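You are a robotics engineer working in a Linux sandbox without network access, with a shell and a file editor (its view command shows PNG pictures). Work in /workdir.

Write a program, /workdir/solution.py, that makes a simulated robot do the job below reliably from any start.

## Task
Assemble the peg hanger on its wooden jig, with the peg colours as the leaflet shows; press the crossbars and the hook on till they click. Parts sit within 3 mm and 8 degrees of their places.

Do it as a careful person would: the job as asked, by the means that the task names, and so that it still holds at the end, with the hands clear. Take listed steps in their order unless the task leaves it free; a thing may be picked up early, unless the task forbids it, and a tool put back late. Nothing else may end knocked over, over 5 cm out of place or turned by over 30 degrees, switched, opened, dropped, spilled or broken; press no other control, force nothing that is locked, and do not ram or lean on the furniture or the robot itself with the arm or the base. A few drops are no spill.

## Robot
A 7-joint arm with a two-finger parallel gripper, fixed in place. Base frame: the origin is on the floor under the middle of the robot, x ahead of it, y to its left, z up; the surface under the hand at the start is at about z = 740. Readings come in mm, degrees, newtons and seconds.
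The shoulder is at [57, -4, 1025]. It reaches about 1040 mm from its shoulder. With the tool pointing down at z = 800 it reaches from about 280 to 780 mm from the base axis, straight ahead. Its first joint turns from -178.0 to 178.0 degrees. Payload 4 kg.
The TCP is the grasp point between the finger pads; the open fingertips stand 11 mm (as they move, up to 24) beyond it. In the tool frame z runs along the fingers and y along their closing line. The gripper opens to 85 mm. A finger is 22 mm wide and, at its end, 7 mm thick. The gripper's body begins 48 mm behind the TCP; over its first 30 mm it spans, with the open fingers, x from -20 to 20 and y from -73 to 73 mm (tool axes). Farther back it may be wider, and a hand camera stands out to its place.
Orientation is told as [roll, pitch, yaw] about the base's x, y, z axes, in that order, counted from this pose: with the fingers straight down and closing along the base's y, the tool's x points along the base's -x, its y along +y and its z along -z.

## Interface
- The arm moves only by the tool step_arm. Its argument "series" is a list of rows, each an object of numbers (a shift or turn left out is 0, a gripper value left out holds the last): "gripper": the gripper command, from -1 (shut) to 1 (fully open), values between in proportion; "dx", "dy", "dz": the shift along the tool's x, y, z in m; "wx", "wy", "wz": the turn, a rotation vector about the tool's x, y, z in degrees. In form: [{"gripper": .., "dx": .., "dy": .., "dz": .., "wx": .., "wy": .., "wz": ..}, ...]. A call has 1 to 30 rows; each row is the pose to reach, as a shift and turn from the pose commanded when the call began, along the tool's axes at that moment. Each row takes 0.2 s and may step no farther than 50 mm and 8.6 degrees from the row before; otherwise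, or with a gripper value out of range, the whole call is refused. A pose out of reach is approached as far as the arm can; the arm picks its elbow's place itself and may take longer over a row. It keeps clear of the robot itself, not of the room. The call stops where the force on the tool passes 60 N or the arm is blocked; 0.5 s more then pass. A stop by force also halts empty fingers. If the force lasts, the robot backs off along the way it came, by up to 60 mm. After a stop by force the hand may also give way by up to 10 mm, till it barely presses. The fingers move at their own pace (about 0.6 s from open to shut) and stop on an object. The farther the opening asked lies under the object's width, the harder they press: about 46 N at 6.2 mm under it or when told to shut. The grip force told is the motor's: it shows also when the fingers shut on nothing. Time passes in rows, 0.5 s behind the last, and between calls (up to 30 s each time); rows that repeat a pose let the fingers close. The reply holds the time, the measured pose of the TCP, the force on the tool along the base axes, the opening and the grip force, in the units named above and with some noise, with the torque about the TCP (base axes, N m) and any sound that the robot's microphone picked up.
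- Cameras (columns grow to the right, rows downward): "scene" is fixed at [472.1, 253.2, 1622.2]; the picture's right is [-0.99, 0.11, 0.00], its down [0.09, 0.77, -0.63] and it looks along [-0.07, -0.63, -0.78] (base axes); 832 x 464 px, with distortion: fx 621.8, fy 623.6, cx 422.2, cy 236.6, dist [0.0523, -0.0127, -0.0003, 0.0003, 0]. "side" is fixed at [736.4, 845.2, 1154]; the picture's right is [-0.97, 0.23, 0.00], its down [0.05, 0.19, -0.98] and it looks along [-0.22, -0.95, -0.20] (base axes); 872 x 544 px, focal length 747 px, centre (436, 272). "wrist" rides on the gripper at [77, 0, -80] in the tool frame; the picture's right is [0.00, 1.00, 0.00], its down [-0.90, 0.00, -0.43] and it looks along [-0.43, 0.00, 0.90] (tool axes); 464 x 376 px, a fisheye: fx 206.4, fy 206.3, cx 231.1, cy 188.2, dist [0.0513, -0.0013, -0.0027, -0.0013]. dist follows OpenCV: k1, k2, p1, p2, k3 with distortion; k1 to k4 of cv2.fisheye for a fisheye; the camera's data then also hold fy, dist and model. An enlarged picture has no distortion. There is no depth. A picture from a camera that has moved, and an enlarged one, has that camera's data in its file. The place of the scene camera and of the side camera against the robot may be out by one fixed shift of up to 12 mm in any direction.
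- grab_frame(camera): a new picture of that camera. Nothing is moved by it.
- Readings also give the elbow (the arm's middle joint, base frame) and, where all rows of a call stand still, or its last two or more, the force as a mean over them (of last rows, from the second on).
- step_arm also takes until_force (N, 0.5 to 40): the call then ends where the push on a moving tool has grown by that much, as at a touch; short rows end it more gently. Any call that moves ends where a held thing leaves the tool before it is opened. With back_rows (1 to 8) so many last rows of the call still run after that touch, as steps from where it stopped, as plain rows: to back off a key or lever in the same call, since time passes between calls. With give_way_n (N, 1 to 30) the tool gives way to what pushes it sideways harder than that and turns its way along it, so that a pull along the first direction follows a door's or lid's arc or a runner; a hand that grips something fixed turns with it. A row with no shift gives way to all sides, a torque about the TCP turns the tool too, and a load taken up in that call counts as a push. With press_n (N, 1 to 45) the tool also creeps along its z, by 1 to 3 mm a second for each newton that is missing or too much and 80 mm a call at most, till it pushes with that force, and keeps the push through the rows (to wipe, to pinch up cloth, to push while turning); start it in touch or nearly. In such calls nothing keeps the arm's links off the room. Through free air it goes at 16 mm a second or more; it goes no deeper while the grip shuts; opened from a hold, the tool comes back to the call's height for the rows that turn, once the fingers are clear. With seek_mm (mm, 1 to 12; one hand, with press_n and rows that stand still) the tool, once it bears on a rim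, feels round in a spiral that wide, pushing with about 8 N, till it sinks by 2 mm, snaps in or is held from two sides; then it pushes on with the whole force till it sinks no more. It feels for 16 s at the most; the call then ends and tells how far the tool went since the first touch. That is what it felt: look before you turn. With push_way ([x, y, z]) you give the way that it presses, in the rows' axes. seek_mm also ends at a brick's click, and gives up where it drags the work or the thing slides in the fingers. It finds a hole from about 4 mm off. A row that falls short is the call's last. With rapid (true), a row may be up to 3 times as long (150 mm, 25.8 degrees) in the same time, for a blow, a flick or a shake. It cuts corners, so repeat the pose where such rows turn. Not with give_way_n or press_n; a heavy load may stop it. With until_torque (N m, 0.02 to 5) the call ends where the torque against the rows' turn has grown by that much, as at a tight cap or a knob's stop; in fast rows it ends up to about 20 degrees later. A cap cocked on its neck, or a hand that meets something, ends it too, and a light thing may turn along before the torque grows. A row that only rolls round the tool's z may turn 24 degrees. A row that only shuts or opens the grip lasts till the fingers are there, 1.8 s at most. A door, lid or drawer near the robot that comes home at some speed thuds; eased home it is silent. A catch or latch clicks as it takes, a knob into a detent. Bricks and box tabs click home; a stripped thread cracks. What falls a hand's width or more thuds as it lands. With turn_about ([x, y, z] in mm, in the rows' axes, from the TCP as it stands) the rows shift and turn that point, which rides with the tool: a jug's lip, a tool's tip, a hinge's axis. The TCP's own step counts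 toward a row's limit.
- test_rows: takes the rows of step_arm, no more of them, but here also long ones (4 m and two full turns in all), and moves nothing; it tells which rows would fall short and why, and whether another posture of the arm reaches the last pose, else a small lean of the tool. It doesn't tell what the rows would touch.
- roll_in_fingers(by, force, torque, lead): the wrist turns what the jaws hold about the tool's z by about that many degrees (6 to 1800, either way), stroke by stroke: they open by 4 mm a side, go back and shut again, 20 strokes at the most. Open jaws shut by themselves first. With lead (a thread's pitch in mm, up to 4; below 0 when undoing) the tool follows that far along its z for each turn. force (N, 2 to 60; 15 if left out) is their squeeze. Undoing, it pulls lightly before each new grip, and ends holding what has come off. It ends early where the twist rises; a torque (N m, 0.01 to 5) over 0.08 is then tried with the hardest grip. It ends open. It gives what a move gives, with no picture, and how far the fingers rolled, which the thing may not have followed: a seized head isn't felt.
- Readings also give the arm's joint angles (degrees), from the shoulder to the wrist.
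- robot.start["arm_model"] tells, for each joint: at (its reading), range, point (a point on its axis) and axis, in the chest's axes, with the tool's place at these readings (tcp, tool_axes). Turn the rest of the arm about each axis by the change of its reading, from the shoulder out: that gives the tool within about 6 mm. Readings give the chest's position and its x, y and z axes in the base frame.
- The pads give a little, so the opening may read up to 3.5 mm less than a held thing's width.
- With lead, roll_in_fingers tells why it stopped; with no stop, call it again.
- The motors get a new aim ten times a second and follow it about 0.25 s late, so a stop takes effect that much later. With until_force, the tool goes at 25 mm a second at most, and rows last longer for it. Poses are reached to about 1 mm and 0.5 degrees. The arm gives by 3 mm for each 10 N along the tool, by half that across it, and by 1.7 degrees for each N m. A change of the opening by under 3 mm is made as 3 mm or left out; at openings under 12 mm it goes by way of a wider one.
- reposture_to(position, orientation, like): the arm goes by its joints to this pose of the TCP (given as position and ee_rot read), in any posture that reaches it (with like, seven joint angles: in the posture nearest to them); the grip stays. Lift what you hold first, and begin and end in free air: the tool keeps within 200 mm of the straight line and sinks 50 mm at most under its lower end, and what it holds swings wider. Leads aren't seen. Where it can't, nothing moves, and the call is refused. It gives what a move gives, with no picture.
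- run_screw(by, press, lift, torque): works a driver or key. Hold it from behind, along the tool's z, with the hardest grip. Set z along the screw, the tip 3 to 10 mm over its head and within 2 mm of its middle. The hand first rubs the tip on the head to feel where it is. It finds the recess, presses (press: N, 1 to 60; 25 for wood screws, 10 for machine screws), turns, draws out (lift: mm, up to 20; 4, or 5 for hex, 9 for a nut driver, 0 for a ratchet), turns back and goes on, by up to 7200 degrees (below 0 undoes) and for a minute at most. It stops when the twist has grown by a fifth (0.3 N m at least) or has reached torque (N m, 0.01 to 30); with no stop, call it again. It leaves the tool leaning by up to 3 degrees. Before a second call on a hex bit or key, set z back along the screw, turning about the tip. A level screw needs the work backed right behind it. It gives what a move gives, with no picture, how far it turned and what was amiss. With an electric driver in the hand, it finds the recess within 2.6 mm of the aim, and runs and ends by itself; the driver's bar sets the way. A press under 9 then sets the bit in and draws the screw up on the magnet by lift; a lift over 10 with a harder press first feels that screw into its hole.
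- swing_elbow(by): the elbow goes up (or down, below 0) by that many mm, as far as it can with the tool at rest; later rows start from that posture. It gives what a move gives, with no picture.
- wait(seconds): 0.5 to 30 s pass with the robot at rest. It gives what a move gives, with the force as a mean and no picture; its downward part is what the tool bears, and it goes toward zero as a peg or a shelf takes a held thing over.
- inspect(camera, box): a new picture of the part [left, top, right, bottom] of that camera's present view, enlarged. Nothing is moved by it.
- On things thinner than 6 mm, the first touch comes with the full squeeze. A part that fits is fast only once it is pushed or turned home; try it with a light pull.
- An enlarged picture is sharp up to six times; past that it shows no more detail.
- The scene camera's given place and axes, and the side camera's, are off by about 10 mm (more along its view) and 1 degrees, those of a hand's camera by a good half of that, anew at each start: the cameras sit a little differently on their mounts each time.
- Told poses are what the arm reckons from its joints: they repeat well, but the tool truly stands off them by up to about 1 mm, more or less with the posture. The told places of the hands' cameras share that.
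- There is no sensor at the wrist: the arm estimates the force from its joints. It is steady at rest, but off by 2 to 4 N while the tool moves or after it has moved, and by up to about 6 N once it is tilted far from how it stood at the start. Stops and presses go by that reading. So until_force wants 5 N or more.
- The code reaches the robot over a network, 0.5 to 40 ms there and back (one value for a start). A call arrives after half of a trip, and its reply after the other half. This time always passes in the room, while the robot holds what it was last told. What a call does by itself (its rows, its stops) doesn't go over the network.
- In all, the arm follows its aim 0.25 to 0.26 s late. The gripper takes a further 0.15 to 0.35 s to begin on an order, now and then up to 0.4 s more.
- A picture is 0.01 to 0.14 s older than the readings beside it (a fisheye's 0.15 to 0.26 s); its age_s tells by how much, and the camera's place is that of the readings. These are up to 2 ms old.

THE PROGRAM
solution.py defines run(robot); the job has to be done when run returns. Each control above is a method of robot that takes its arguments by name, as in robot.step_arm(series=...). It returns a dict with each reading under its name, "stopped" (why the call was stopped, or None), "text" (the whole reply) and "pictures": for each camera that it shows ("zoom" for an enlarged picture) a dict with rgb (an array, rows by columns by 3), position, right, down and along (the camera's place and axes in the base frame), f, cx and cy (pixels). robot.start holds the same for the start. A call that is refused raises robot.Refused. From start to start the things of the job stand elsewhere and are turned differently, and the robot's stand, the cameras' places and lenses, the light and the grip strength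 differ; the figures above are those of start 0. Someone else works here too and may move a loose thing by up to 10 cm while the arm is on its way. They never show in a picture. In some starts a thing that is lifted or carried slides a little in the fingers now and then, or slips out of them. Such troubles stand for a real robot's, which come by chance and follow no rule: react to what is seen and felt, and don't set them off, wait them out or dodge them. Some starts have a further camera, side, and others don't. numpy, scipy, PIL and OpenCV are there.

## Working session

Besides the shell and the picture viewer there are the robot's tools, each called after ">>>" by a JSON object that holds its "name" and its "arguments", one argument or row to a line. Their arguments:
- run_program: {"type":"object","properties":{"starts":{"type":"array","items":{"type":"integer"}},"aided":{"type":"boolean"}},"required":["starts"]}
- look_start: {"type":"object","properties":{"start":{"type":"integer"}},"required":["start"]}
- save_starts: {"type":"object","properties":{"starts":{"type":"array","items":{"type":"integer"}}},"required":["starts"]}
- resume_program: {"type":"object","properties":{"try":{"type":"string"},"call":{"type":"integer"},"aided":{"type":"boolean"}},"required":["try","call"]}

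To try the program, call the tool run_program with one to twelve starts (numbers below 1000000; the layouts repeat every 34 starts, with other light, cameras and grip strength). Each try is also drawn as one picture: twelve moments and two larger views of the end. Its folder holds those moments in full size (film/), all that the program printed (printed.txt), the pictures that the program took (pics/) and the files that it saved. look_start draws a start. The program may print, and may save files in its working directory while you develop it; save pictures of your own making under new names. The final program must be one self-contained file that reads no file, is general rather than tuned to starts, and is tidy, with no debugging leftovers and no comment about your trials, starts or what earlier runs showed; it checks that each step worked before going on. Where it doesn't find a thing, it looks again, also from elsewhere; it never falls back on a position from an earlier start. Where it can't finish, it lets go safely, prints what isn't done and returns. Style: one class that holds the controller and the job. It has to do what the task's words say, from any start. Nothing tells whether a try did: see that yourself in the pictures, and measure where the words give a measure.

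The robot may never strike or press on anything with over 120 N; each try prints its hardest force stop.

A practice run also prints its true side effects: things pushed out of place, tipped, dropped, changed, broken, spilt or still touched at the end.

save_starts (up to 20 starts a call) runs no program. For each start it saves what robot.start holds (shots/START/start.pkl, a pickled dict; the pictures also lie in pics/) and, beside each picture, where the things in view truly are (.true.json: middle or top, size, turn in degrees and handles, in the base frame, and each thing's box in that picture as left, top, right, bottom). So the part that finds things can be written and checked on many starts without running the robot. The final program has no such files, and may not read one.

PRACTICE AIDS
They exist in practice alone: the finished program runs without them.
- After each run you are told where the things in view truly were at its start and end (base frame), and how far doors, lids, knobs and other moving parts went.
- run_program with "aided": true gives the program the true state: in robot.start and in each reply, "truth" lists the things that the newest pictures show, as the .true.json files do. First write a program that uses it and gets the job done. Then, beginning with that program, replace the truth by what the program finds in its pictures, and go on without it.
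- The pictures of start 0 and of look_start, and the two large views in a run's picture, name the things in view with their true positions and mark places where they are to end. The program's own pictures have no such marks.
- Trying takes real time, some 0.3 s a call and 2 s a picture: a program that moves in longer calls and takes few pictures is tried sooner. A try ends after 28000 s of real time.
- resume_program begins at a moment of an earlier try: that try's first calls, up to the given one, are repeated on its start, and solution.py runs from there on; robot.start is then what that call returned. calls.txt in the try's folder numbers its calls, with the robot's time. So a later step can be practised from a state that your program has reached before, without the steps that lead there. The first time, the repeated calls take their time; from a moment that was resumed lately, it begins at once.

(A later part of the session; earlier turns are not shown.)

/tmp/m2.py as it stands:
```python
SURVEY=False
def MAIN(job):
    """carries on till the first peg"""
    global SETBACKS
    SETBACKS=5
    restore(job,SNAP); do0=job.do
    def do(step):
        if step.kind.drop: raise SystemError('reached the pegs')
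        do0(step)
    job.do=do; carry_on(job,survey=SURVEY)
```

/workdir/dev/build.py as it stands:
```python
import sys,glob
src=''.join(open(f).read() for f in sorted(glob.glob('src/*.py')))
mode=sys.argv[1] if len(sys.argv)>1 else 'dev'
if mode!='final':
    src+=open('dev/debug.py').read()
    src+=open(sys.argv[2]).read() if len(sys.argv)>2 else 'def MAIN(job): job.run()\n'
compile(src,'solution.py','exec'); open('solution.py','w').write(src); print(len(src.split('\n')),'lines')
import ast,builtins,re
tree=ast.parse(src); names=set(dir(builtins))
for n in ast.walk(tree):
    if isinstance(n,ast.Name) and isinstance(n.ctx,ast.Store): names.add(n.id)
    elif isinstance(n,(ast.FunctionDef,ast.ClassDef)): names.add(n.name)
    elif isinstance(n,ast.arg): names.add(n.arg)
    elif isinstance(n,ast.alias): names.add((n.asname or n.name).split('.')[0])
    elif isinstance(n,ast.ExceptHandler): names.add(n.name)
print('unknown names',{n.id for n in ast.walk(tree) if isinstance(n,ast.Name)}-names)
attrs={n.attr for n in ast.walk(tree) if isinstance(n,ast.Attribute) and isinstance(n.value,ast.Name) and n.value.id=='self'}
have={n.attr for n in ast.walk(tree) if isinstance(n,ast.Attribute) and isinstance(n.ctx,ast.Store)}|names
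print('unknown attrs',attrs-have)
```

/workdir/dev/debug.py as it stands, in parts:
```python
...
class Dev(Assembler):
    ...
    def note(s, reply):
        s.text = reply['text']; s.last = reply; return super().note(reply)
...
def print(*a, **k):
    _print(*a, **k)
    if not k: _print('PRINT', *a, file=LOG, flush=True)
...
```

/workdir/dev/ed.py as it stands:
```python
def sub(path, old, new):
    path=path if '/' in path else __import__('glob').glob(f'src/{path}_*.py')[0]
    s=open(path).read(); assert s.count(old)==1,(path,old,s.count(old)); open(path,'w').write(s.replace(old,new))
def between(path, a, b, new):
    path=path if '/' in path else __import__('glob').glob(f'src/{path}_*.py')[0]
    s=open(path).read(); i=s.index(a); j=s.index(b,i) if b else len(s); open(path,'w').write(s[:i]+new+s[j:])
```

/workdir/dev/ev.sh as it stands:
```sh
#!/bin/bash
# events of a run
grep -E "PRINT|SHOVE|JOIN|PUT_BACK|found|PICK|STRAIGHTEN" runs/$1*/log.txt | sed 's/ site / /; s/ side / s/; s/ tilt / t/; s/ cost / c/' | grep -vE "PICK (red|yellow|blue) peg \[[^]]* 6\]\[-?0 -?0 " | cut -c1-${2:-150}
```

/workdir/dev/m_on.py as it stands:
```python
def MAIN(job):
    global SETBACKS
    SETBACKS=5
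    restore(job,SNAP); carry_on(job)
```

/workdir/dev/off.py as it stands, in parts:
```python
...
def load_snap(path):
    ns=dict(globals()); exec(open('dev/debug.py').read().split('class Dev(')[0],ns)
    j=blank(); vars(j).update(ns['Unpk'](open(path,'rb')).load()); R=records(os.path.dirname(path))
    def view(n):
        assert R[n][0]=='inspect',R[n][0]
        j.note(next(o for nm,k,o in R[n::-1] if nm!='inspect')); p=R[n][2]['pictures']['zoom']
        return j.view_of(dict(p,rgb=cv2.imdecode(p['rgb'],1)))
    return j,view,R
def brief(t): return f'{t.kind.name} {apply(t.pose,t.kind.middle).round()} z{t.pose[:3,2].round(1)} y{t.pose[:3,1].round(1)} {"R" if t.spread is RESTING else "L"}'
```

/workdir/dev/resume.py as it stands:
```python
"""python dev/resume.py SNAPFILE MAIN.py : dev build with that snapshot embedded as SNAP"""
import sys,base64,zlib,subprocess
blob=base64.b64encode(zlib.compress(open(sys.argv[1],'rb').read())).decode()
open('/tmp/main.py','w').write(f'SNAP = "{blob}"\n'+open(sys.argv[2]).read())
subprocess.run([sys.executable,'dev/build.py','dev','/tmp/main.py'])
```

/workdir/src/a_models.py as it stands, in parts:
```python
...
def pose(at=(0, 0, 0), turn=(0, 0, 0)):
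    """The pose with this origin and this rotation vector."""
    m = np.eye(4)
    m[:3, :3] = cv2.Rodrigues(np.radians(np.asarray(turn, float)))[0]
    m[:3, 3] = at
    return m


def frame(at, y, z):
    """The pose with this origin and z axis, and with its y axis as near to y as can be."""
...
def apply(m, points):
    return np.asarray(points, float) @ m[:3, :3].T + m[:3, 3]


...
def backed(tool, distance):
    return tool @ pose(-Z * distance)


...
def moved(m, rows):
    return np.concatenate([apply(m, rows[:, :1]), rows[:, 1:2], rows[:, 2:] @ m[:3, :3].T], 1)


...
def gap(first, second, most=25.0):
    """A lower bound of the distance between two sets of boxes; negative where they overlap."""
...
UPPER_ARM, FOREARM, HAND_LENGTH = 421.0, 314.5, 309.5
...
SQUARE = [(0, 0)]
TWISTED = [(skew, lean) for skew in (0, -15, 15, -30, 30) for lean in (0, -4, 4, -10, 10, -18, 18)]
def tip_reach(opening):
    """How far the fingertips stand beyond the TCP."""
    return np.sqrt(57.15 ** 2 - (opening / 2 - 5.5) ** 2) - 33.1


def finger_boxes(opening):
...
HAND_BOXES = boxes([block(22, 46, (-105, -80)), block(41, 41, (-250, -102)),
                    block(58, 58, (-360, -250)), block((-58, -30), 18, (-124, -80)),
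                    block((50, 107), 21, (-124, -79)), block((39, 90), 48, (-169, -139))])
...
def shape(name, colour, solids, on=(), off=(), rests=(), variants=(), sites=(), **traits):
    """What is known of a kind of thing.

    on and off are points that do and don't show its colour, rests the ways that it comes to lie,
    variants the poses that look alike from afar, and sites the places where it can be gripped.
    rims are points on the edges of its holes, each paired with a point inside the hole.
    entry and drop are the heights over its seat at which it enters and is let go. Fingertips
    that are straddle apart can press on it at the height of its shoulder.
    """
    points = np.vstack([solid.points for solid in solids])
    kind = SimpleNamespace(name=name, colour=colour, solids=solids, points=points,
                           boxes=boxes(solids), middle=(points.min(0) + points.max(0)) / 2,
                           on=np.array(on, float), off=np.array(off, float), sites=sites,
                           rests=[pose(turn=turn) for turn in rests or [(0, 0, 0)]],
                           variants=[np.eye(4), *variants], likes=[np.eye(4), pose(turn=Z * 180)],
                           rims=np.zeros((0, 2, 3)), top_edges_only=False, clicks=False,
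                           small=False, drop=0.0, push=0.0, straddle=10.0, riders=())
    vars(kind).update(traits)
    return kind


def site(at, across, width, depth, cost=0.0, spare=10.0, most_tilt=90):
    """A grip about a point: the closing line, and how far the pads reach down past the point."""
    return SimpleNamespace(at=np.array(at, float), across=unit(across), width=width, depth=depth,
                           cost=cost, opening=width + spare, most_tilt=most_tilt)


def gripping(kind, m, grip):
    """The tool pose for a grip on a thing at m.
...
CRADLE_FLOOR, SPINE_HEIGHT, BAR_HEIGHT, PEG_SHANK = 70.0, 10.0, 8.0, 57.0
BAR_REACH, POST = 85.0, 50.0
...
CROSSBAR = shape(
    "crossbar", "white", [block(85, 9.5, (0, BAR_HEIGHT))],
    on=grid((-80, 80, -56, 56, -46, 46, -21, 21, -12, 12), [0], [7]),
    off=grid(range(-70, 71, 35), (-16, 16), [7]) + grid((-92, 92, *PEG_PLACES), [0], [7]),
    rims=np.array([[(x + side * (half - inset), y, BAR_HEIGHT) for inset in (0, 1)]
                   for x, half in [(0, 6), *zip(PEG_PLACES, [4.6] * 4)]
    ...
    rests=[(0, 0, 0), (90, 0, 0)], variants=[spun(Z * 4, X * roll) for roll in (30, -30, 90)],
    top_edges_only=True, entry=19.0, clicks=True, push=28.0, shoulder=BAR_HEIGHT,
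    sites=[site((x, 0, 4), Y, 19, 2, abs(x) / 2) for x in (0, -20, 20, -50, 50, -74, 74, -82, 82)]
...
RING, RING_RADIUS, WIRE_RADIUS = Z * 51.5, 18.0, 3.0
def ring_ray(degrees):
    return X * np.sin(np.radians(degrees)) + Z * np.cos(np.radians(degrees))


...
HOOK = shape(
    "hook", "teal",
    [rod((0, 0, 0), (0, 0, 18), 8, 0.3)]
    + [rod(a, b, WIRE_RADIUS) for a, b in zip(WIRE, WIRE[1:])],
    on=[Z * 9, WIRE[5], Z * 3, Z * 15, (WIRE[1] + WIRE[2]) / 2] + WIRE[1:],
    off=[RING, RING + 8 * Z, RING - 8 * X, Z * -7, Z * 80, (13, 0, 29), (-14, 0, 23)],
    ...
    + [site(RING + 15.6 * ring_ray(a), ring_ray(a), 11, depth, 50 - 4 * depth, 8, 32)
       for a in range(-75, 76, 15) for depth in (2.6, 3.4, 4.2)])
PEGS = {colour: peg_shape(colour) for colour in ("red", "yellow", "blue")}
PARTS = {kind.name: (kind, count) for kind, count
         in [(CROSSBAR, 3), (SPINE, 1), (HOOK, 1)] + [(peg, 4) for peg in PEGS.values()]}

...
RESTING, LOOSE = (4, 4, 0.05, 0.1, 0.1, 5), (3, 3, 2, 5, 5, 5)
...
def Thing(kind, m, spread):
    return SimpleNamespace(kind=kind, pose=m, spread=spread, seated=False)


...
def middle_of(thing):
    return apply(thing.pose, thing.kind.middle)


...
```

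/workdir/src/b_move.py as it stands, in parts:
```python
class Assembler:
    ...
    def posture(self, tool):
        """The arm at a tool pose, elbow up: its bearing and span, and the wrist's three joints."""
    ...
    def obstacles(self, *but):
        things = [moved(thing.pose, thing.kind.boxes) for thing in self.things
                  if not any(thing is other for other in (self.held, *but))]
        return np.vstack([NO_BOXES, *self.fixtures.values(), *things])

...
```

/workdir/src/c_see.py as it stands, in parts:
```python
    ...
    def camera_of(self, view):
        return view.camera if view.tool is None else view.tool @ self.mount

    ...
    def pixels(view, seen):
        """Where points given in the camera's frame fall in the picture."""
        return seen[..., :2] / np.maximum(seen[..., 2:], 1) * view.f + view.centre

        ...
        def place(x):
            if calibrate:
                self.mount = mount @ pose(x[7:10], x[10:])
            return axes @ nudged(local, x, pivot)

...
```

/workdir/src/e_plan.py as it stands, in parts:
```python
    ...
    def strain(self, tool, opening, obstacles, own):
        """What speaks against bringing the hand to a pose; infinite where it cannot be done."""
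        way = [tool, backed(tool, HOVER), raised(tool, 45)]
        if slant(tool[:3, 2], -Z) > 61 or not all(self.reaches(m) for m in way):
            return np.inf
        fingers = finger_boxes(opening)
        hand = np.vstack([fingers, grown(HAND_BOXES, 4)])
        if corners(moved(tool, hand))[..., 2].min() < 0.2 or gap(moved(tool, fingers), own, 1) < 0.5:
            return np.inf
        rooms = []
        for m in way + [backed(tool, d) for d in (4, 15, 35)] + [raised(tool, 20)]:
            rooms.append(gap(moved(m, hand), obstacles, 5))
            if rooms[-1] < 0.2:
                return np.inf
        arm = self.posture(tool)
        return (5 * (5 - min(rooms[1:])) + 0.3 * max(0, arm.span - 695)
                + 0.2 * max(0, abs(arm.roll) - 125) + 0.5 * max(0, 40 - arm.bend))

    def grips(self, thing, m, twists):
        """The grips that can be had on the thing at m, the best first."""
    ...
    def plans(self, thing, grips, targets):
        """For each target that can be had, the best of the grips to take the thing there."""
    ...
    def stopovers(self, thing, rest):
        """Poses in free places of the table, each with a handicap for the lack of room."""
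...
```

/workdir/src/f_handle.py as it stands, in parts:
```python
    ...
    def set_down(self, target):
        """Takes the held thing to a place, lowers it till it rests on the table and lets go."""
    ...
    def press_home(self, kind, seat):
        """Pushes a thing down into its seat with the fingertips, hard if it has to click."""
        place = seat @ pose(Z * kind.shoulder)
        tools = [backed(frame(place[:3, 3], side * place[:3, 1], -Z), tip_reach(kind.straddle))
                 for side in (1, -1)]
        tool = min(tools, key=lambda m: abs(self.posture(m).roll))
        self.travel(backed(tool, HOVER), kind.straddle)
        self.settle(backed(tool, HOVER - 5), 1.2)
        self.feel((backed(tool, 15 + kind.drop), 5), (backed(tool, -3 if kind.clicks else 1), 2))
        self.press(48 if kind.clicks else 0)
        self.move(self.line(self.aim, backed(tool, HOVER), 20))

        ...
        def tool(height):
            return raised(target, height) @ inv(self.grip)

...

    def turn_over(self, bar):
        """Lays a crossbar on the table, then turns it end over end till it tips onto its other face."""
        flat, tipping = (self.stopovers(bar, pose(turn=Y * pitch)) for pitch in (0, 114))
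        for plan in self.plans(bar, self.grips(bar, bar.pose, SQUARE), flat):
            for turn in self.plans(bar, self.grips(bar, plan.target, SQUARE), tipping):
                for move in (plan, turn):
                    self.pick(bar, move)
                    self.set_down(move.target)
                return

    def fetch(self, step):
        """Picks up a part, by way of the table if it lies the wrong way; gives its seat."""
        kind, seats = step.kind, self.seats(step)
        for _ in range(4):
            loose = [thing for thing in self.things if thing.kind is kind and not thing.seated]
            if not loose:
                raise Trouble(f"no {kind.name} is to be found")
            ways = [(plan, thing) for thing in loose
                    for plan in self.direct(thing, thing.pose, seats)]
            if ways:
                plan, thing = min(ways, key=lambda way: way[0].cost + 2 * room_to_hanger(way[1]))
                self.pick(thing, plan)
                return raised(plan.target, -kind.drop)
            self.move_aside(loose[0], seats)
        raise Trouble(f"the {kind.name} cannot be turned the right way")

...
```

View /workdir/v/a.png

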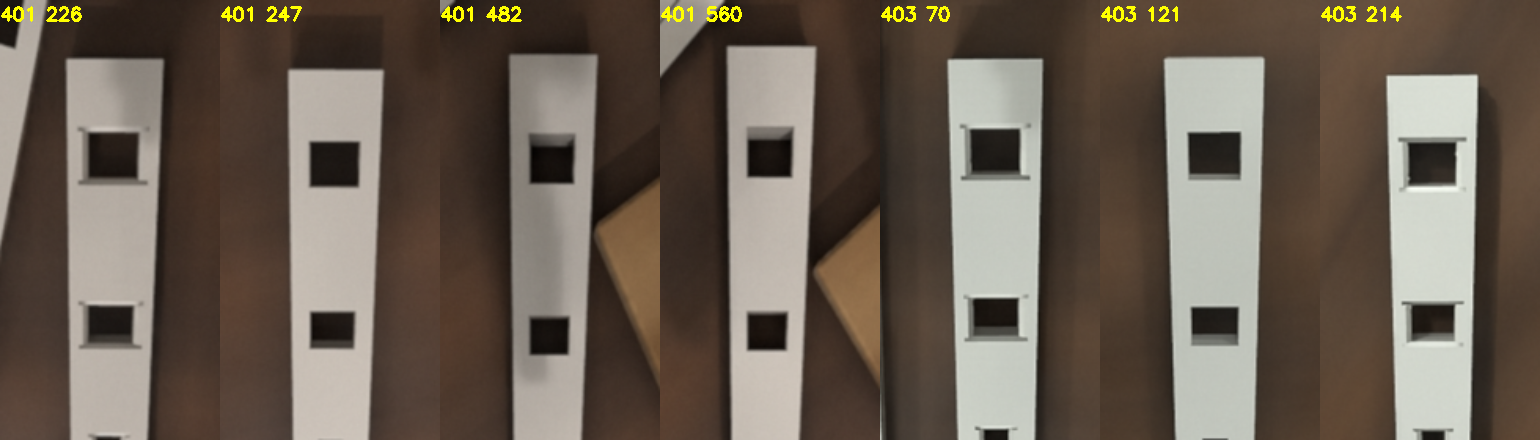

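```bash
cd /workdir && cat > /tmp/t3.py <<'EOF'
exec(open('dev/off.py').read())
j,view,R=load_snap('runs/046_start401/snap560.pkl')
for n in list(range(438,452))+list(range(602,612)):
    if R[n][0]=='inspect': continue
    o=R[n][2]; j.note(o); a=j.posture(j.tool)
    print(n,R[n][0][:4],len(R[n][1].get('series',[])),j.tool[:3,3].round(),j.tool[:3,2].round(1),np.round(o['joint angles']).astype(int),'elb',apply(inv(j.origin),o['elbow']).round(),[round(v) for v in vars(a).values()])
print(j.table, apply(inv(j.origin),j.shoulder))
EOF
python /tmp/t3.py; grep -h "blocked" runs/04*/log.txt runs/03*/log.txt | grep -v PRINT | cut -c1-160
```

```text
438 step 18 [32 131 25] [-0 -0 -1] [-25 48 21 92 -23 43 -78] elb [69 345 563] [-38, 517, 0, 41, -97]
439 step 2 [32 131 25] [-0 -0 -1] [-25 48 21 92 -23 43 -78] elb [69 345 563] [-38, 517, 0, 41, -97]
440 step 3 [32 131 25] [-0 -0 -1] [-25 48 22 92 -23 43 -78] elb [70 345 563] [-38, 517, 0, 41, -98]
441 step 8 [31 132 95] [-0 -0 -1] [-23 42 24 90 -20 52 -81] elb [66 379 597] [-38, 527, 0, 50, -97]
442 step 24 [-13 131 137] [0.6 -0 -0.8] [-74 46 -21 85 -22 62 52] elb [-186 383 579] [-62, 545, 36, 67, 63]
443 step 17 [-37 131 66] [0.8 0 -0.6] [-92 69 -41 78 -12 64 119] elb [-324 379 436] [-71, 573, 48, 78, 143]
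445 step 3 [-29 132 61] [0.8 -0 -0.6] [-92 70 -42 79 -12 62 119] elb [-326 379 434] [-71, 567, 49, 76, 144]
446 step 3 [-28 131 60] [0.8 -0 -0.6] [-92 70 -42 79 -12 62 119] elb [-325 378 433] [-71, 568, 49, 76, 144]
447 step 3 [-28 131 60] [0.8 -0 -0.6] [-92 70 -42 79 -12 62 119] elb [-325 378 433] [-71, 568, 49, 76, 144]
448 step 17 [19 131 25] [0.8 0 -0.6] [-88 73 -41 82 -13 54 119] elb [-312 353 413] [-66, 556, 53, 71, 147]
449 step 3 [19 131 25] [0.8 0 -0.6] [-88 73 -41 82 -13 54 119] elb [-312 353 413] [-66, 555, 53, 71, 147]
450 step 7 [19 131 65] [0.8 0 -0.6] [-88 69 -43 83 -14 56 117] elb [-306 364 443] [-66, 552, 52, 73, 144]
451 step 24 [201 1 201] [-0.3 -0.5 -0.8] [-20 46 -15 67 48 61 93] elb [90 367 577] [-12, 613, 36, 56, 100]
602 step 18 [32 131 26] [-0 -0 -1] [-37 47 2 92 -2 41 -96] elb [6 338 572] [-38, 518, 0, 41, -97]
603 step 2 [32 131 26] [-0 -0 -1] [-37 47 2 92 -2 41 -96] elb [6 338 572] [-38, 517, 0, 41, -98]
604 step 3 [32 131 26] [-0 -0 -1] [-37 47 2 92 -2 41 -96] elb [6 338 572] [-38, 517, 0, 41, -98]
605 step 8 [32 131 97] [-0 -0 -1] [-36 40 3 89 -2 50 -96] elb [3 373 606] [-38, 529, 0, 50, -97]
606 step 24 [-14 131 137] [0.6 0 -0.8] [-89 55 -49 84 3 59 38] elb [-275 399 529] [-63, 547, 37, 68, 70]
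607 step 16 [-32 130 141] [0.8 -0 -0.6] [-99 70 -64 78 8 66 92] elb [-354 416 435] [-70, 568, 46, 80, 132]
608 step 9 [-32 130 201] [0.8 -0 -0.6] [-99 65 -66 76 5 71 89] elb [-344 427 470] [-70, 577, 45, 85, 127]
609 step 6 [0 190 330] [0.8 -0 -0.6] [-106 50 -74 82 -4 75 83] elb [-318 494 558] [-70, 552, 45, 93, 119]
610 repo 0 [-0 190 330] [0 -0 -1] [-43 20 -2 78 1 82 -5] elb [-33 499 680] [-41, 576, 0, 82, -4]
611 step 19 [-17 31 248] [-0.3 0 -1] [-28 48 22 48 -1 87 -92] elb [53 343 567] [-36, 673, 15, 88, -100]
[[-412 -312]
 [372 172]] [-33.8 642.9 285.1]
#607  step40 g29 [-31.8 129.6 141.1] psi 177 lean 51 err [5.1 -1.3 75] 5.6 F [0 2 -1] op 27.2 stopped in row 12: the arm was blocked (upper ['the upper arm lean
```

```bash
cd /workdir && cat > /tmp/e.py <<'EOF'
exec(open('dev/ed.py').read())
between('f','    def turn_over(self, bar):','    def fetch(self','''    def turn_over(self, bar):
        """Lays a crossbar on the table, then swings it by one end till it tips onto its other face."""
        flat, tipping = (self.stopovers(bar, pose(turn=Y * pitch)) for pitch in (0, 114))
        ways = []
        for plan in self.plans(bar, self.grips(bar, bar.pose, SQUARE), flat):
            ends = [grip for grip in self.grips(bar, plan.target, SQUARE) if grip.site.at[0] < -POST]
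            ways += [(plan, turn) for turn in self.plans(bar, ends, tipping)]
        for move in min(ways, key=lambda way: way[0].cost + way[1].cost, default=()):
            self.pick(bar, move)
            self.set_down(move.target)

''')
sub('e','''        arm = self.posture(tool)
        return (5 * (5 - min(rooms[1:])) + 0.3 * max(0, arm.span - 695)
''','''        arm, to_wall = self.posture(tool), backed(tool, HAND_LENGTH)[0, 3] - self.table[0, 0]
        return (5 * (5 - min(rooms[1:])) + 0.3 * max(0, arm.span - 695)
                + 0.01 * arm.twist * max(0, 240 - to_wall)  # There the elbow swings toward the wall.
''')
sub('f','''        place = seat @ pose(Z * kind.shoulder)
        tools = [backed(frame(place[:3, 3], side * place[:3, 1], -Z), tip_reach(kind.straddle))
                 for side in (1, -1)]
''','''        tools = [backed(frame(apply(seat, Z * kind.shoulder), way, -Z), tip_reach(kind.straddle))
                 for way in (Y, -Y)]
''')
sub('a','push=0.0, straddle=10.0, riders=())','push=0.0, riders=())')
sub('a','push=28.0, shoulder=BAR_HEIGHT,','push=28.0, straddle=18.0, shoulder=BAR_HEIGHT,')
EOF
python /tmp/e.py; ls runs/046_start403/snap5* runs/046_start403/snap4[6-9]*; cat > /tmp/t3.py <<'EOF'
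exec(open('dev/off.py').read())
for f in ('046_start401/snap560','039_start373/snap124','039_start370/snap131'):
    j,view,R=load_snap(f'runs/{f}.pkl')
    b=Thing(CROSSBAR,pose((-75,0,80),Z*90),RESTING); j.things=[t for t in j.things if abs(t.pose[0,3]+75)>20]+[b]
    def pick(t,pl): print('  ',pl.site.at,pl.side,pl.tilt,round(pl.cost),apply(pl.target,b.kind.middle).round(),pl.target[:3,0],(pl.target@inv(pl.hold))[:3,2:].T)
    j.pick=pick; j.set_down=lambda m:None
    t=time.time(); j.turn_over(b); print(f,round(time.time()-t,1))
j,view,R=load_snap('runs/046_start403/snap511.pkl')
h=[t for t in j.things if t.kind is HOOK][0]; print(brief(h),apply(inv(j.rack)@h.pose,[Z*9,RING]))
ims=[]
for k in [k for k in range(485,511) if R[k][0]=='inspect']:
    v=view(k); c=j.camera_of(v); s=j.pixels(v,apply(inv(c),[middle_of(h)]))[0].astype(int); im=v.rgb[:,:,::-1].clip(0,255).astype(np.uint8); H,w=im.shape[:2]
    if 30<s[0]<w-30 and 30<s[1]<H-30:
        r=int(v.f*0.25); p=cv2.copyMakeBorder(im,r,r,r,r,cv2.BORDER_CONSTANT); ims.append(cv2.resize(p[s[1]:s[1]+2*r,s[0]:s[0]+2*r],(400,400),interpolation=cv2.INTER_CUBIC))
cv2.imwrite('v/a.png',np.hstack(ims[-4:]))
EOF
python /tmp/t3.py
```

```text
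runs/046_start403/snap478.pkl
runs/046_start403/snap487.pkl
runs/046_start403/snap51.pkl
runs/046_start403/snap511.pkl
runs/046_start403/snap512.pkl
runs/046_start403/snap536.pkl
runs/046_start403/snap537.pkl
runs/046_start403/snap561.pkl
runs/046_start403/snap562.pkl
runs/046_start403/snap586.pkl
runs/046_start403/snap587.pkl
   [0 0 4] 1 0 40 [32 132 4] [-1 0 0] [[0 0 -1]
 [32 132 25.9]]
   [-74 0 4] -1 54 109 [232 -8 79] [-0.2 -0.4 -0.9] [[-0.4 -0.7 -0.5]
 [259.1 39 149.5]]
046_start401/snap560 6.1
   [0 0 4] 1 0 21 [272 72 4] [-0.5 -0.9 0] [[0 0 -1]
 [272 72 25.9]]
   [-74 0 4] -1 54 96 [232 52 79] [0.4 -0 -0.9] [[0.9 -0 -0.5]
 [177.8 52 149.5]]
039_start373/snap124 7.7
   [0 0 4] 1 0 41 [-48 132 4] [-1 0 0] [[0 0 -1]
 [-48 132 25.9]]
   [-74 0 4] -1 54 115 [212 -148 79] [-0.4 -0.2 -0.9] [[-0.7 -0.4 -0.5]
 [259 -120.9 149.5]]
039_start370/snap131 5.0
hook [-193 47 12] z[0.6 0.8 -0.1] y[-0.1 -0.1 -1] R [[36.6 -24.9 14.7]
 [61.1 9.7 11]]
```

View /workdir/v/a.png

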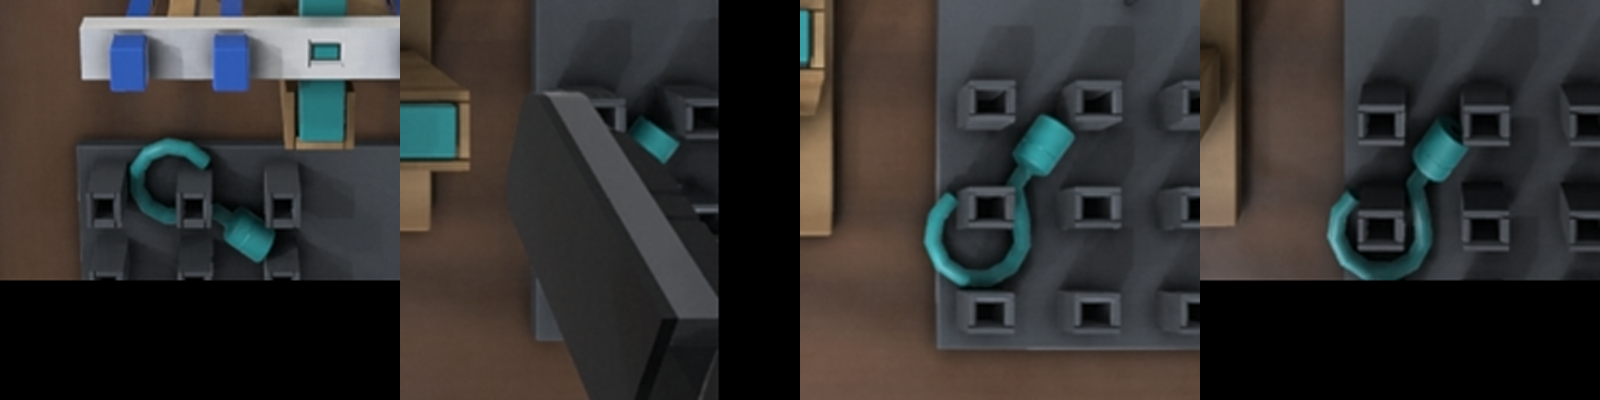

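```bash
cd /workdir && cat > /tmp/e.py <<'EOF'
exec(open('dev/ed.py').read())
sub('a','''       for a in range(-75, 76, 15) for depth in (2.6, 3.4, 4.2)])
''','''       for a in range(-75, 76, 15) for depth in (2.6, 3.4, 4.2)]
    + [site(RING + aside * ring_ray(a - 90), ring_ray(a), 41, 4, 70, 11, 4)
       for a in (65, 80, 95, 110) for aside in (-9, -5, 0, 5, 9)])
''')
EOF
python /tmp/e.py; cat > /tmp/t3.py <<'EOF'
exec(open('dev/off.py').read())
j,view,R=load_snap('runs/046_start403/snap511.pkl')
h=[t for t in j.things if t.kind is HOOK][0]
for tw in (SQUARE,TWISTED):
    t=time.time(); G=j.grips(h,h.pose,tw); print([(g.site.at.round(),g.site.across.round(1),g.side,g.tilt,g.skew,g.lean,round(g.cost)) for g in G[:4]],len(G),time.time()-t)
own=moved(h.pose,HOOK.boxes); ob=j.obstacles(h); out=[]
for s in HOOK.sites:
  for side in (1,-1):
    for sk in (0,-15,15,-30,30):
      for tilt in (0,4,-4):
        g=SimpleNamespace(site=s,side=side,tilt=tilt,skew=sk,lean=0); t=gripping(HOOK,h.pose,g); f=moved(t,finger_boxes(s.opening-3+0.4*abs(sk)))
        out.append((min(gap(f,ob),gap(f,own)),gap(f,ob),gap(f,own),s.width,s.at.round(),s.across.round(1),sk,tilt,round(gap(moved(t,HAND_BOXES),ob)),side))
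for o in sorted(out,key=lambda o:-o[0])[:8]: print(np.round(o[1:3],1),o[3:])
EOF
python /tmp/t3.py
```

```text
[(array([-2, 0, 56]), array([0.9, 0, 0.4]), -1, 0, 0, 0, 90), (array([-2, 0, 56]), array([0.9, 0, 0.4]), -1, 4, 0, 0, 95)] 2 0.8373973369598389
[(array([-2, 0, 56]), array([0.9, 0, 0.4]), -1, 0, 0, 0, 90), (array([-2, 0, 56]), array([0.9, 0, 0.4]), -1, 4, 0, 0, 93), (array([-2, 0, 56]), array([0.9, 0, 0.4]), -1, 0, 0, -4, 98), (array([-2, 0, 56]), array([0.9, 0, 0.4]), -1, 4, 0, -4, 99)] 33 13.27668285369873
[1.4 3.5] (41, array([-2, 0, 56]), array([0.9, 0, 0.4]), 0, 0, 25, 1)
[1.4 3.5] (41, array([-2, 0, 56]), array([0.9, 0, 0.4]), 0, 0, 25, -1)
[1.2 5.2] (41, array([-1, 0, 56]), array([1, 0, 0.2]), -15, 0, 25, 1)
[1.2 5.2] (41, array([-1, 0, 56]), array([1, 0, 0.2]), -15, 0, 25, -1)
[1.1 3.5] (41, array([-2, 0, 56]), array([0.9, 0, 0.4]), 0, -4, 25, 1)
[1.1 3.5] (41, array([-2, 0, 56]), array([0.9, 0, 0.4]), 0, 4, 25, -1)
[1 5.3] (41, array([-1, 0, 56]), array([1, 0, 0.2]), -15, -4, 25, 1)
[1 5.3] (41, array([-1, 0, 56]), array([1, 0, 0.2]), -15, 4, 25, -1)
```

```bash
cd /workdir && python dev/resume.py runs/046_start403/snap511.pkl dev/m_on.py
```

```text
1869 lines
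unknown names set()
unknown attrs set()
```

>>> {"name": "resume_program", "arguments": {
  "try": "046_start403",
  "call": 511
}}

```text
start 403: the program ran to its end; ended at 1012 s after 53 calls; force stops 0; side effects: none; picture: runs/047_start403/film.png
truly, at the start (base frame, mm): hanger spine middle [750.0, -187.0, 754.0], turned -52.0 degrees; red peg middle [343.0, -555.0, 779.0], turned -135.0 degrees; red peg middle [343.0, -498.0, 779.0], turned -135.0 degrees; red peg middle [315.0, -640.0, 779.0], turned -135.0 degrees; red peg middle [315.0, -583.0, 779.0], turned -135.0 degrees; yellow peg middle [258.0, -583.0, 779.0], turned -135.0 degrees; yellow peg middle [400.0, -555.0, 779.0], turned -135.0 degrees; yellow peg middle [315.0, -527.0, 779.0], turned -135.0 degrees; yellow peg middle [343.0, -612.0, 779.0], turned -135.0 degrees; blue peg middle [371.0, -583.0, 779.0], turned -135.0 degrees; blue peg middle [287.0, -555.0, 779.0], turned -135.0 degrees; blue peg middle [371.0, -527.0, 779.0], turned -135.0 degrees; blue peg middle [287.0, -612.0, 779.0], turned -135.0 degrees; white crossbar middle [639.0, -274.0, 744.0], turned -135.0 degrees; white crossbar middle [692.0, -251.0, 744.0], turned -133.0 degrees; white crossbar middle [732.0, -237.0, 744.0], turned -135.0 degrees
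truly, at the end (base frame, mm): hanger spine middle [538.0, -432.0, 824.0], turned -135.0 degrees; red peg middle [614.0, -402.0, 805.0], turned 45.0 degrees; red peg middle [568.0, -355.0, 805.0], turned -135.0 degrees; red peg middle [543.0, -331.0, 805.0], turned -135.0 degrees; red peg middle [639.0, -426.0, 805.0], turned -135.0 degrees; yellow peg middle [561.0, -455.0, 805.0], turned -135.0 degrees; yellow peg middle [490.0, -384.0, 805.0], turned -135.0 degrees; yellow peg middle [586.0, -480.0, 805.0], turned -135.0 degrees; yellow peg middle [515.0, -408.0, 805.0], turned -135.0 degrees; blue peg middle [461.0, -462.0, 805.0], turned -134.0 degrees; blue peg middle [508.0, -508.0, 805.0], turned -135.0 degrees; blue peg middle [437.0, -437.0, 805.0], turned -135.0 degrees; blue peg middle [533.0, -533.0, 805.0], turned -135.0 degrees; white crossbar middle [591.0, -379.0, 824.0], turned -135.0 degrees; white crossbar middle [538.0, -432.0, 824.0], turned -135.0 degrees; white crossbar middle [485.0, -485.0, 824.0], turned -135.0 degrees
The hanger is assembled.
calls 52 cpu 32 clock 1011.7
```

```bash
cd /workdir && bash dev/ev.sh 047 190; python dev/resume.py runs/046_start401/snap247.pkl /tmp/m2.py
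```

```text
#0 PICK hook [-213.6 17.6 15.5][-91.7 29.2 -26.8] [-2 0 56] w 41 s-1 t0 0 0 c103 -> [283.1 54.2 9.5][-85.3 -49.3 45.1]
#12 PICK hook [284.1 54.4 9.5][-85.3 -49.5 45.3] [0 0 17] w 16 s1 t-42 0 0 c41 -> [251.9 72.1 -0][0 0 120]
#25 PICK hook [252.5 71.8 0][0 -0 120.1] [0 0 24] w 6 s1 t0 0 0 c0 -> [0 0 88][0 0 0]
PRINT The hanger is assembled.
PRINT calls 52 cpu 32 clock 1011.7
1875 lines
unknown names set()
unknown attrs set()
```

>>> {"name": "resume_program", "arguments": {
  "try": "046_start401",
  "call": 247
}}

```text
start 401: the program ran to its end; ended at 1577 s after 420 calls; force stops 0; side effects: none; picture: runs/048_start401/film.png
truly, at the start (base frame, mm): hanger spine middle [854.0, -281.0, 754.0], turned -39.0 degrees; red peg middle [343.0, -555.0, 779.0], turned -135.0 degrees; red peg middle [343.0, -499.0, 779.0], turned -135.0 degrees; red peg middle [315.0, -640.0, 779.0], turned -135.0 degrees; red peg middle [315.0, -583.0, 779.0], turned -135.0 degrees; yellow peg middle [258.0, -583.0, 779.0], turned -135.0 degrees; yellow peg middle [400.0, -555.0, 779.0], turned -135.0 degrees; yellow peg middle [315.0, -527.0, 779.0], turned -135.0 degrees; yellow peg middle [343.0, -612.0, 779.0], turned -135.0 degrees; blue peg middle [371.0, -583.0, 779.0], turned -135.0 degrees; blue peg middle [286.0, -555.0, 779.0], turned -135.0 degrees; blue peg middle [371.0, -527.0, 779.0], turned -135.0 degrees; blue peg middle [286.0, -612.0, 779.0], turned -135.0 degrees; white crossbar middle [614.0, -268.0, 744.0], turned 52.0 degrees; white crossbar middle [660.0, -250.0, 744.0], turned -135.0 degrees; white crossbar middle [750.0, -257.0, 744.0], turned -140.0 degrees
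truly, at the end (base frame, mm): hanger spine middle [538.0, -431.0, 824.0], turned -135.0 degrees; red peg middle [343.0, -555.0, 779.0], turned -135.0 degrees; red peg middle [343.0, -499.0, 779.0], turned -135.0 degrees; red peg middle [315.0, -640.0, 779.0], turned -135.0 degrees; red peg middle [315.0, -583.0, 779.0], turned -135.0 degrees; yellow peg middle [258.0, -583.0, 779.0], turned -135.0 degrees; yellow peg middle [400.0, -555.0, 779.0], turned -135.0 degrees; yellow peg middle [315.0, -527.0, 779.0], turned -135.0 degrees; yellow peg middle [343.0, -612.0, 779.0], turned -135.0 degrees; blue peg middle [371.0, -583.0, 779.0], turned -135.0 degrees; blue peg middle [286.0, -555.0, 779.0], turned -135.0 degrees; blue peg middle [371.0, -527.0, 779.0], turned -135.0 degrees; blue peg middle [645.0, -176.0, 745.0], turned -144.0 degrees; white crossbar middle [591.0, -378.0, 824.0], turned 45.0 degrees; white crossbar middle [625.0, -276.0, 755.0], turned -135.0 degrees; white crossbar middle [538.0, -431.0, 824.0], turned -135.0 degrees
the crossbar does not click with this face up
no crossbar is to be found
no crossbar is to be found
no crossbar is to be found
no crossbar is to be found
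Not done: crossbar, red peg, red peg, red peg, red peg, yellow peg, yellow peg, yellow peg, yellow peg, blue peg, blue peg, blue peg, blue peg, hook
calls 419 cpu 1253 clock 1576.7
```

```bash
cd /workdir && bash dev/ev.sh 048 190 | grep -v "found [hb]"; echo; bash dev/ev.sh 046_start404 190 | grep -A3 -B3 "made out"; bash dev/ev.sh 046_start406 190 | grep -i hook;  bash dev/ev.sh 046_start407 190 | grep -i hook
```

```text
#0 PICK crossbar [200.9 36.9 0][0 0 -104.2] [0 0 4] w 19 s-1 t0 0 0 c0 -> [0 0 80][-0 -0 -90]
#40 PICK crossbar [0.1 -0.9 79.9][-0.4 -0.4 -89.8] [0 0 4] w 19 s-1 t0 0 0 c40 -> [32 132 0][0 0 180]
#51 PICK crossbar [32.4 131.1 0][0 0 180] [-74 0 4] w 19 s-1 t54 0 0 c90 -> [195.7 52 80.9][-151 0 98]
PRINT the crossbar does not click with this face up
#142   found crossbar [273.9 -27.3 -0][0 -0 85.1]
#142 PICK crossbar [273.9 -27.3 -0][0 -0 85.1] [0 0 4] w 19 s1 t10 0 0 c5 -> [0 0 80][0 0 90]
PRINT no crossbar is to be found
PRINT no crossbar is to be found
PRINT no crossbar is to be found
PRINT no crossbar is to be found
PRINT Not done: crossbar, red peg, red peg, red peg, red peg, yellow peg, yellow peg, yellow peg, yellow peg, blue peg, blue peg, blue peg, blue peg, hook
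PRINT calls 419 cpu 1253 clock 1576.7

#170 PICK crossbar [274.1 1.4 -0][-0 0 89.9] [0 0 4] w 19 s1 t0 0 0 c0 -> [0 0 80][0 0 90]
#189 PICK crossbar [206.8 -9 -0][0 0 107.4] [0 0 4] w 19 s1 t0 0 0 c0 -> [-75 0 80][0 0 90]
#459 PICK hook [232.5 71.8 0][-0 0 117.9] [0 0 24] w 6 s1 t0 0 0 c0 -> [0 0 88][0 0 0]
PRINT the hook cannot be made out in the fingers
#497   found hook [252.3 51.5 0][-0 0 0.1]
#497 PICK hook [252.3 51.5 0][-0 0 0.1] [0 0 24] w 6 s1 t0 0 0 c0 -> [0 0 88][0 0 0]
PRINT The hanger is assembled.
#39   found hook [-227.9 -47.1 15.4][-49.1 -106.3 89.5]
#385 PICK hook [-227.9 -47.1 15.4][-49.1 -106.3 89.5] [0 0 10] w 16 s1 t10 0 0 c16 -> [216.1 71.9 9.5][-72.9 72.9 -66.8]
#398 PICK hook [215.8 70.9 9.5][-72.9 73 -66.9] [0 0 17] w 16 s1 t-42 0 0 c30 -> [251.9 72.1 -0][0 0 120]
#410 PICK hook [252.1 72.2 0][0 0 120] [0 0 24] w 6 s1 t0 0 0 c0 -> [0 0 88][0 0 0]
PRINT TESTDROP hook [-0 0 115]
#444   found hook [89 -1.1 17.5][87.3 -44.2 -40.5]
#456 PICK hook [89 -1.1 17.5][87.3 -44.2 -40.5] [11 0 63] w 11 s-1 t4 0 0 c111 -> [-385.8 103.1 9.5][92.6 24.8 22.7]
#528   found hook [-366.7 119.6 9.5][94.8 7.4 6.8]
#528 PICK hook [-366.7 119.6 9.5][94.8 7.4 6.8] [0 0 10] w 16 s-1 t-4 0 -18 c62 -> [216.1 72.1 9.5][72.9 72.9 66.8]
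PRINT the fingers have missed the hook
#559   found hook [-375.5 118.9 9.5][94.8 8.1 7.4]
#559 PICK hook [-375.5 118.9 9.5][94.8 8.1 7.4] [0 0 67] w 11 s1 t-20 0 4 c67 -> [283 54 9.5][55 -95.3 -87.3]
#572 PICK hook [282.6 54 9.5][54.9 -95.5 -87.5] [0 0 17] w 16 s-1 t-42 0 0 c33 -> [252.1 71.9 -0][0 0 -60]
#585 PICK hook [252.4 72 0][-0 -0 -60] [0 0 24] w 6 s-1 t0 0 0 c0 -> [0 0 88][0 0 0]
PRINT the hook cannot be made out in the fingers
#625   found hook [252 72.3 0][-0 0 0.6]
#625 PICK hook [252 72.3 0][-0 0 0.6] [0 0 24] w 6 s1 t0 0 0 c0 -> [0 0 88][0 0 0]
#33   found hook [-61.2 68.3 9.5][-86.3 -46.8 42.9]
#35 PICK hook [-61.2 68.3 9.5][-86.3 -46.8 42.9] [0 0 17] w 16 s1 t-42 30 -10 c110 -> [211.9 72.1 -0][0 0 120]
PRINT the fingers have missed the hook
#63   found hook [-58.4 68.6 9.5][-83.7 -53.1 48.7]
#63 PICK hook [-58.4 68.6 9.5][-83.7 -53.1 48.7] [15 0 56] w 11 s-1 t0 0 0 c53 -> [194.2 40.9 9.5][-92.6 24.8 -22.7]
#167   found hook [190.3 44.2 9.5][-92 27.6 -25.3]
#454 PICK hook [190.3 44.2 9.5][-92 27.6 -25.3] [0 0 17] w 16 s1 t-42 0 0 c33 -> [251.9 72.1 -0][0 0 120]
#467 PICK hook [252.4 71.5 0][0 0 120.1] [0 0 24] w 6 s1 t0 0 0 c0 -> [0 0 88][0 0 0]
```

```bash
cd /workdir && ls runs/048_start401/snap* | tr '\n' ' '; sed -n '/^#51 PICK/,/PRINT/p' runs/048_start401/log.txt | cut -c1-140 | tail -8; cat > /tmp/t3.py <<'EOF'
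exec(open('dev/off.py').read())
j,view,R=load_snap('runs/048_start401/snap142.pkl')
p=apply(inv(j.origin),[625,-276,755]); print(p)
ims=[]
for k in [k for k in range(64,96) if R[k][0]=='inspect']:
    v=view(k); c=j.camera_of(v); s=j.pixels(v,apply(inv(c),[p]))[0].astype(int); im=v.rgb[:,:,::-1].clip(0,255).astype(np.uint8); H,w=im.shape[:2]
    if 30<s[0]<w-30 and 30<s[1]<H-30:
        r=int(v.f*0.45); q=cv2.copyMakeBorder(im,r,r,r,r,cv2.BORDER_CONSTANT); ims.append(cv2.resize(q[s[1]:s[1]+2*r,s[0]:s[0]+2*r],(400,400),interpolation=cv2.INTER_CUBIC))
cv2.imwrite('v/a.png',np.hstack(ims[-4:]))
EOF
python /tmp/t3.py
```

```text
runs/048_start401/snap0.pkl runs/048_start401/snap142.pkl runs/048_start401/snap163.pkl runs/048_start401/snap164.pkl runs/048_start401/snap248.pkl runs/048_start401/snap249.pkl runs/048_start401/snap333.pkl runs/048_start401/snap334.pkl runs/048_start401/snap418.pkl runs/048_start401/snap64.pkl #57  step7  [119.5 131.2 64.9] psi -0 lean 54 err [0.3 -0.4 -0.2] 0.3 F [-1 3 -5] op 18.8  
#57 SET_DOWN
#59  step26  [137 52.1 190.1] psi 0 lean 60 err [-0.4 0.1 0.2] 0.2 F [2 2 -1] op 18.8  
#60  step18 uf [136.4 51.5 149.7] psi 0 lean 60 err [-1 -0.5 3.8] 0.5 F [0 0 -1] op 18.8 stopped in row 18: the force on the tool chan ["sto
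#61  step2  [136.6 51.5 149.8] psi 0 lean 60 err [0.1 0 0.4] 0.1 F [0 0 -2] op 18.8  
#62  step3 g27 [136.5 51.4 149.8] psi 0 lean 60 err [0.1 -0.1 0.4] 0.1 F [0 0 -2] op 27.2  
#63  step8  [76.5 51 185.3] psi 0 lean 60 err [0.6 -0.1 0.5] 0.1 F [0 1 -3] op 27.2  
PRINT the crossbar does not click with this face up
[171.4 48.6 15.2]
```

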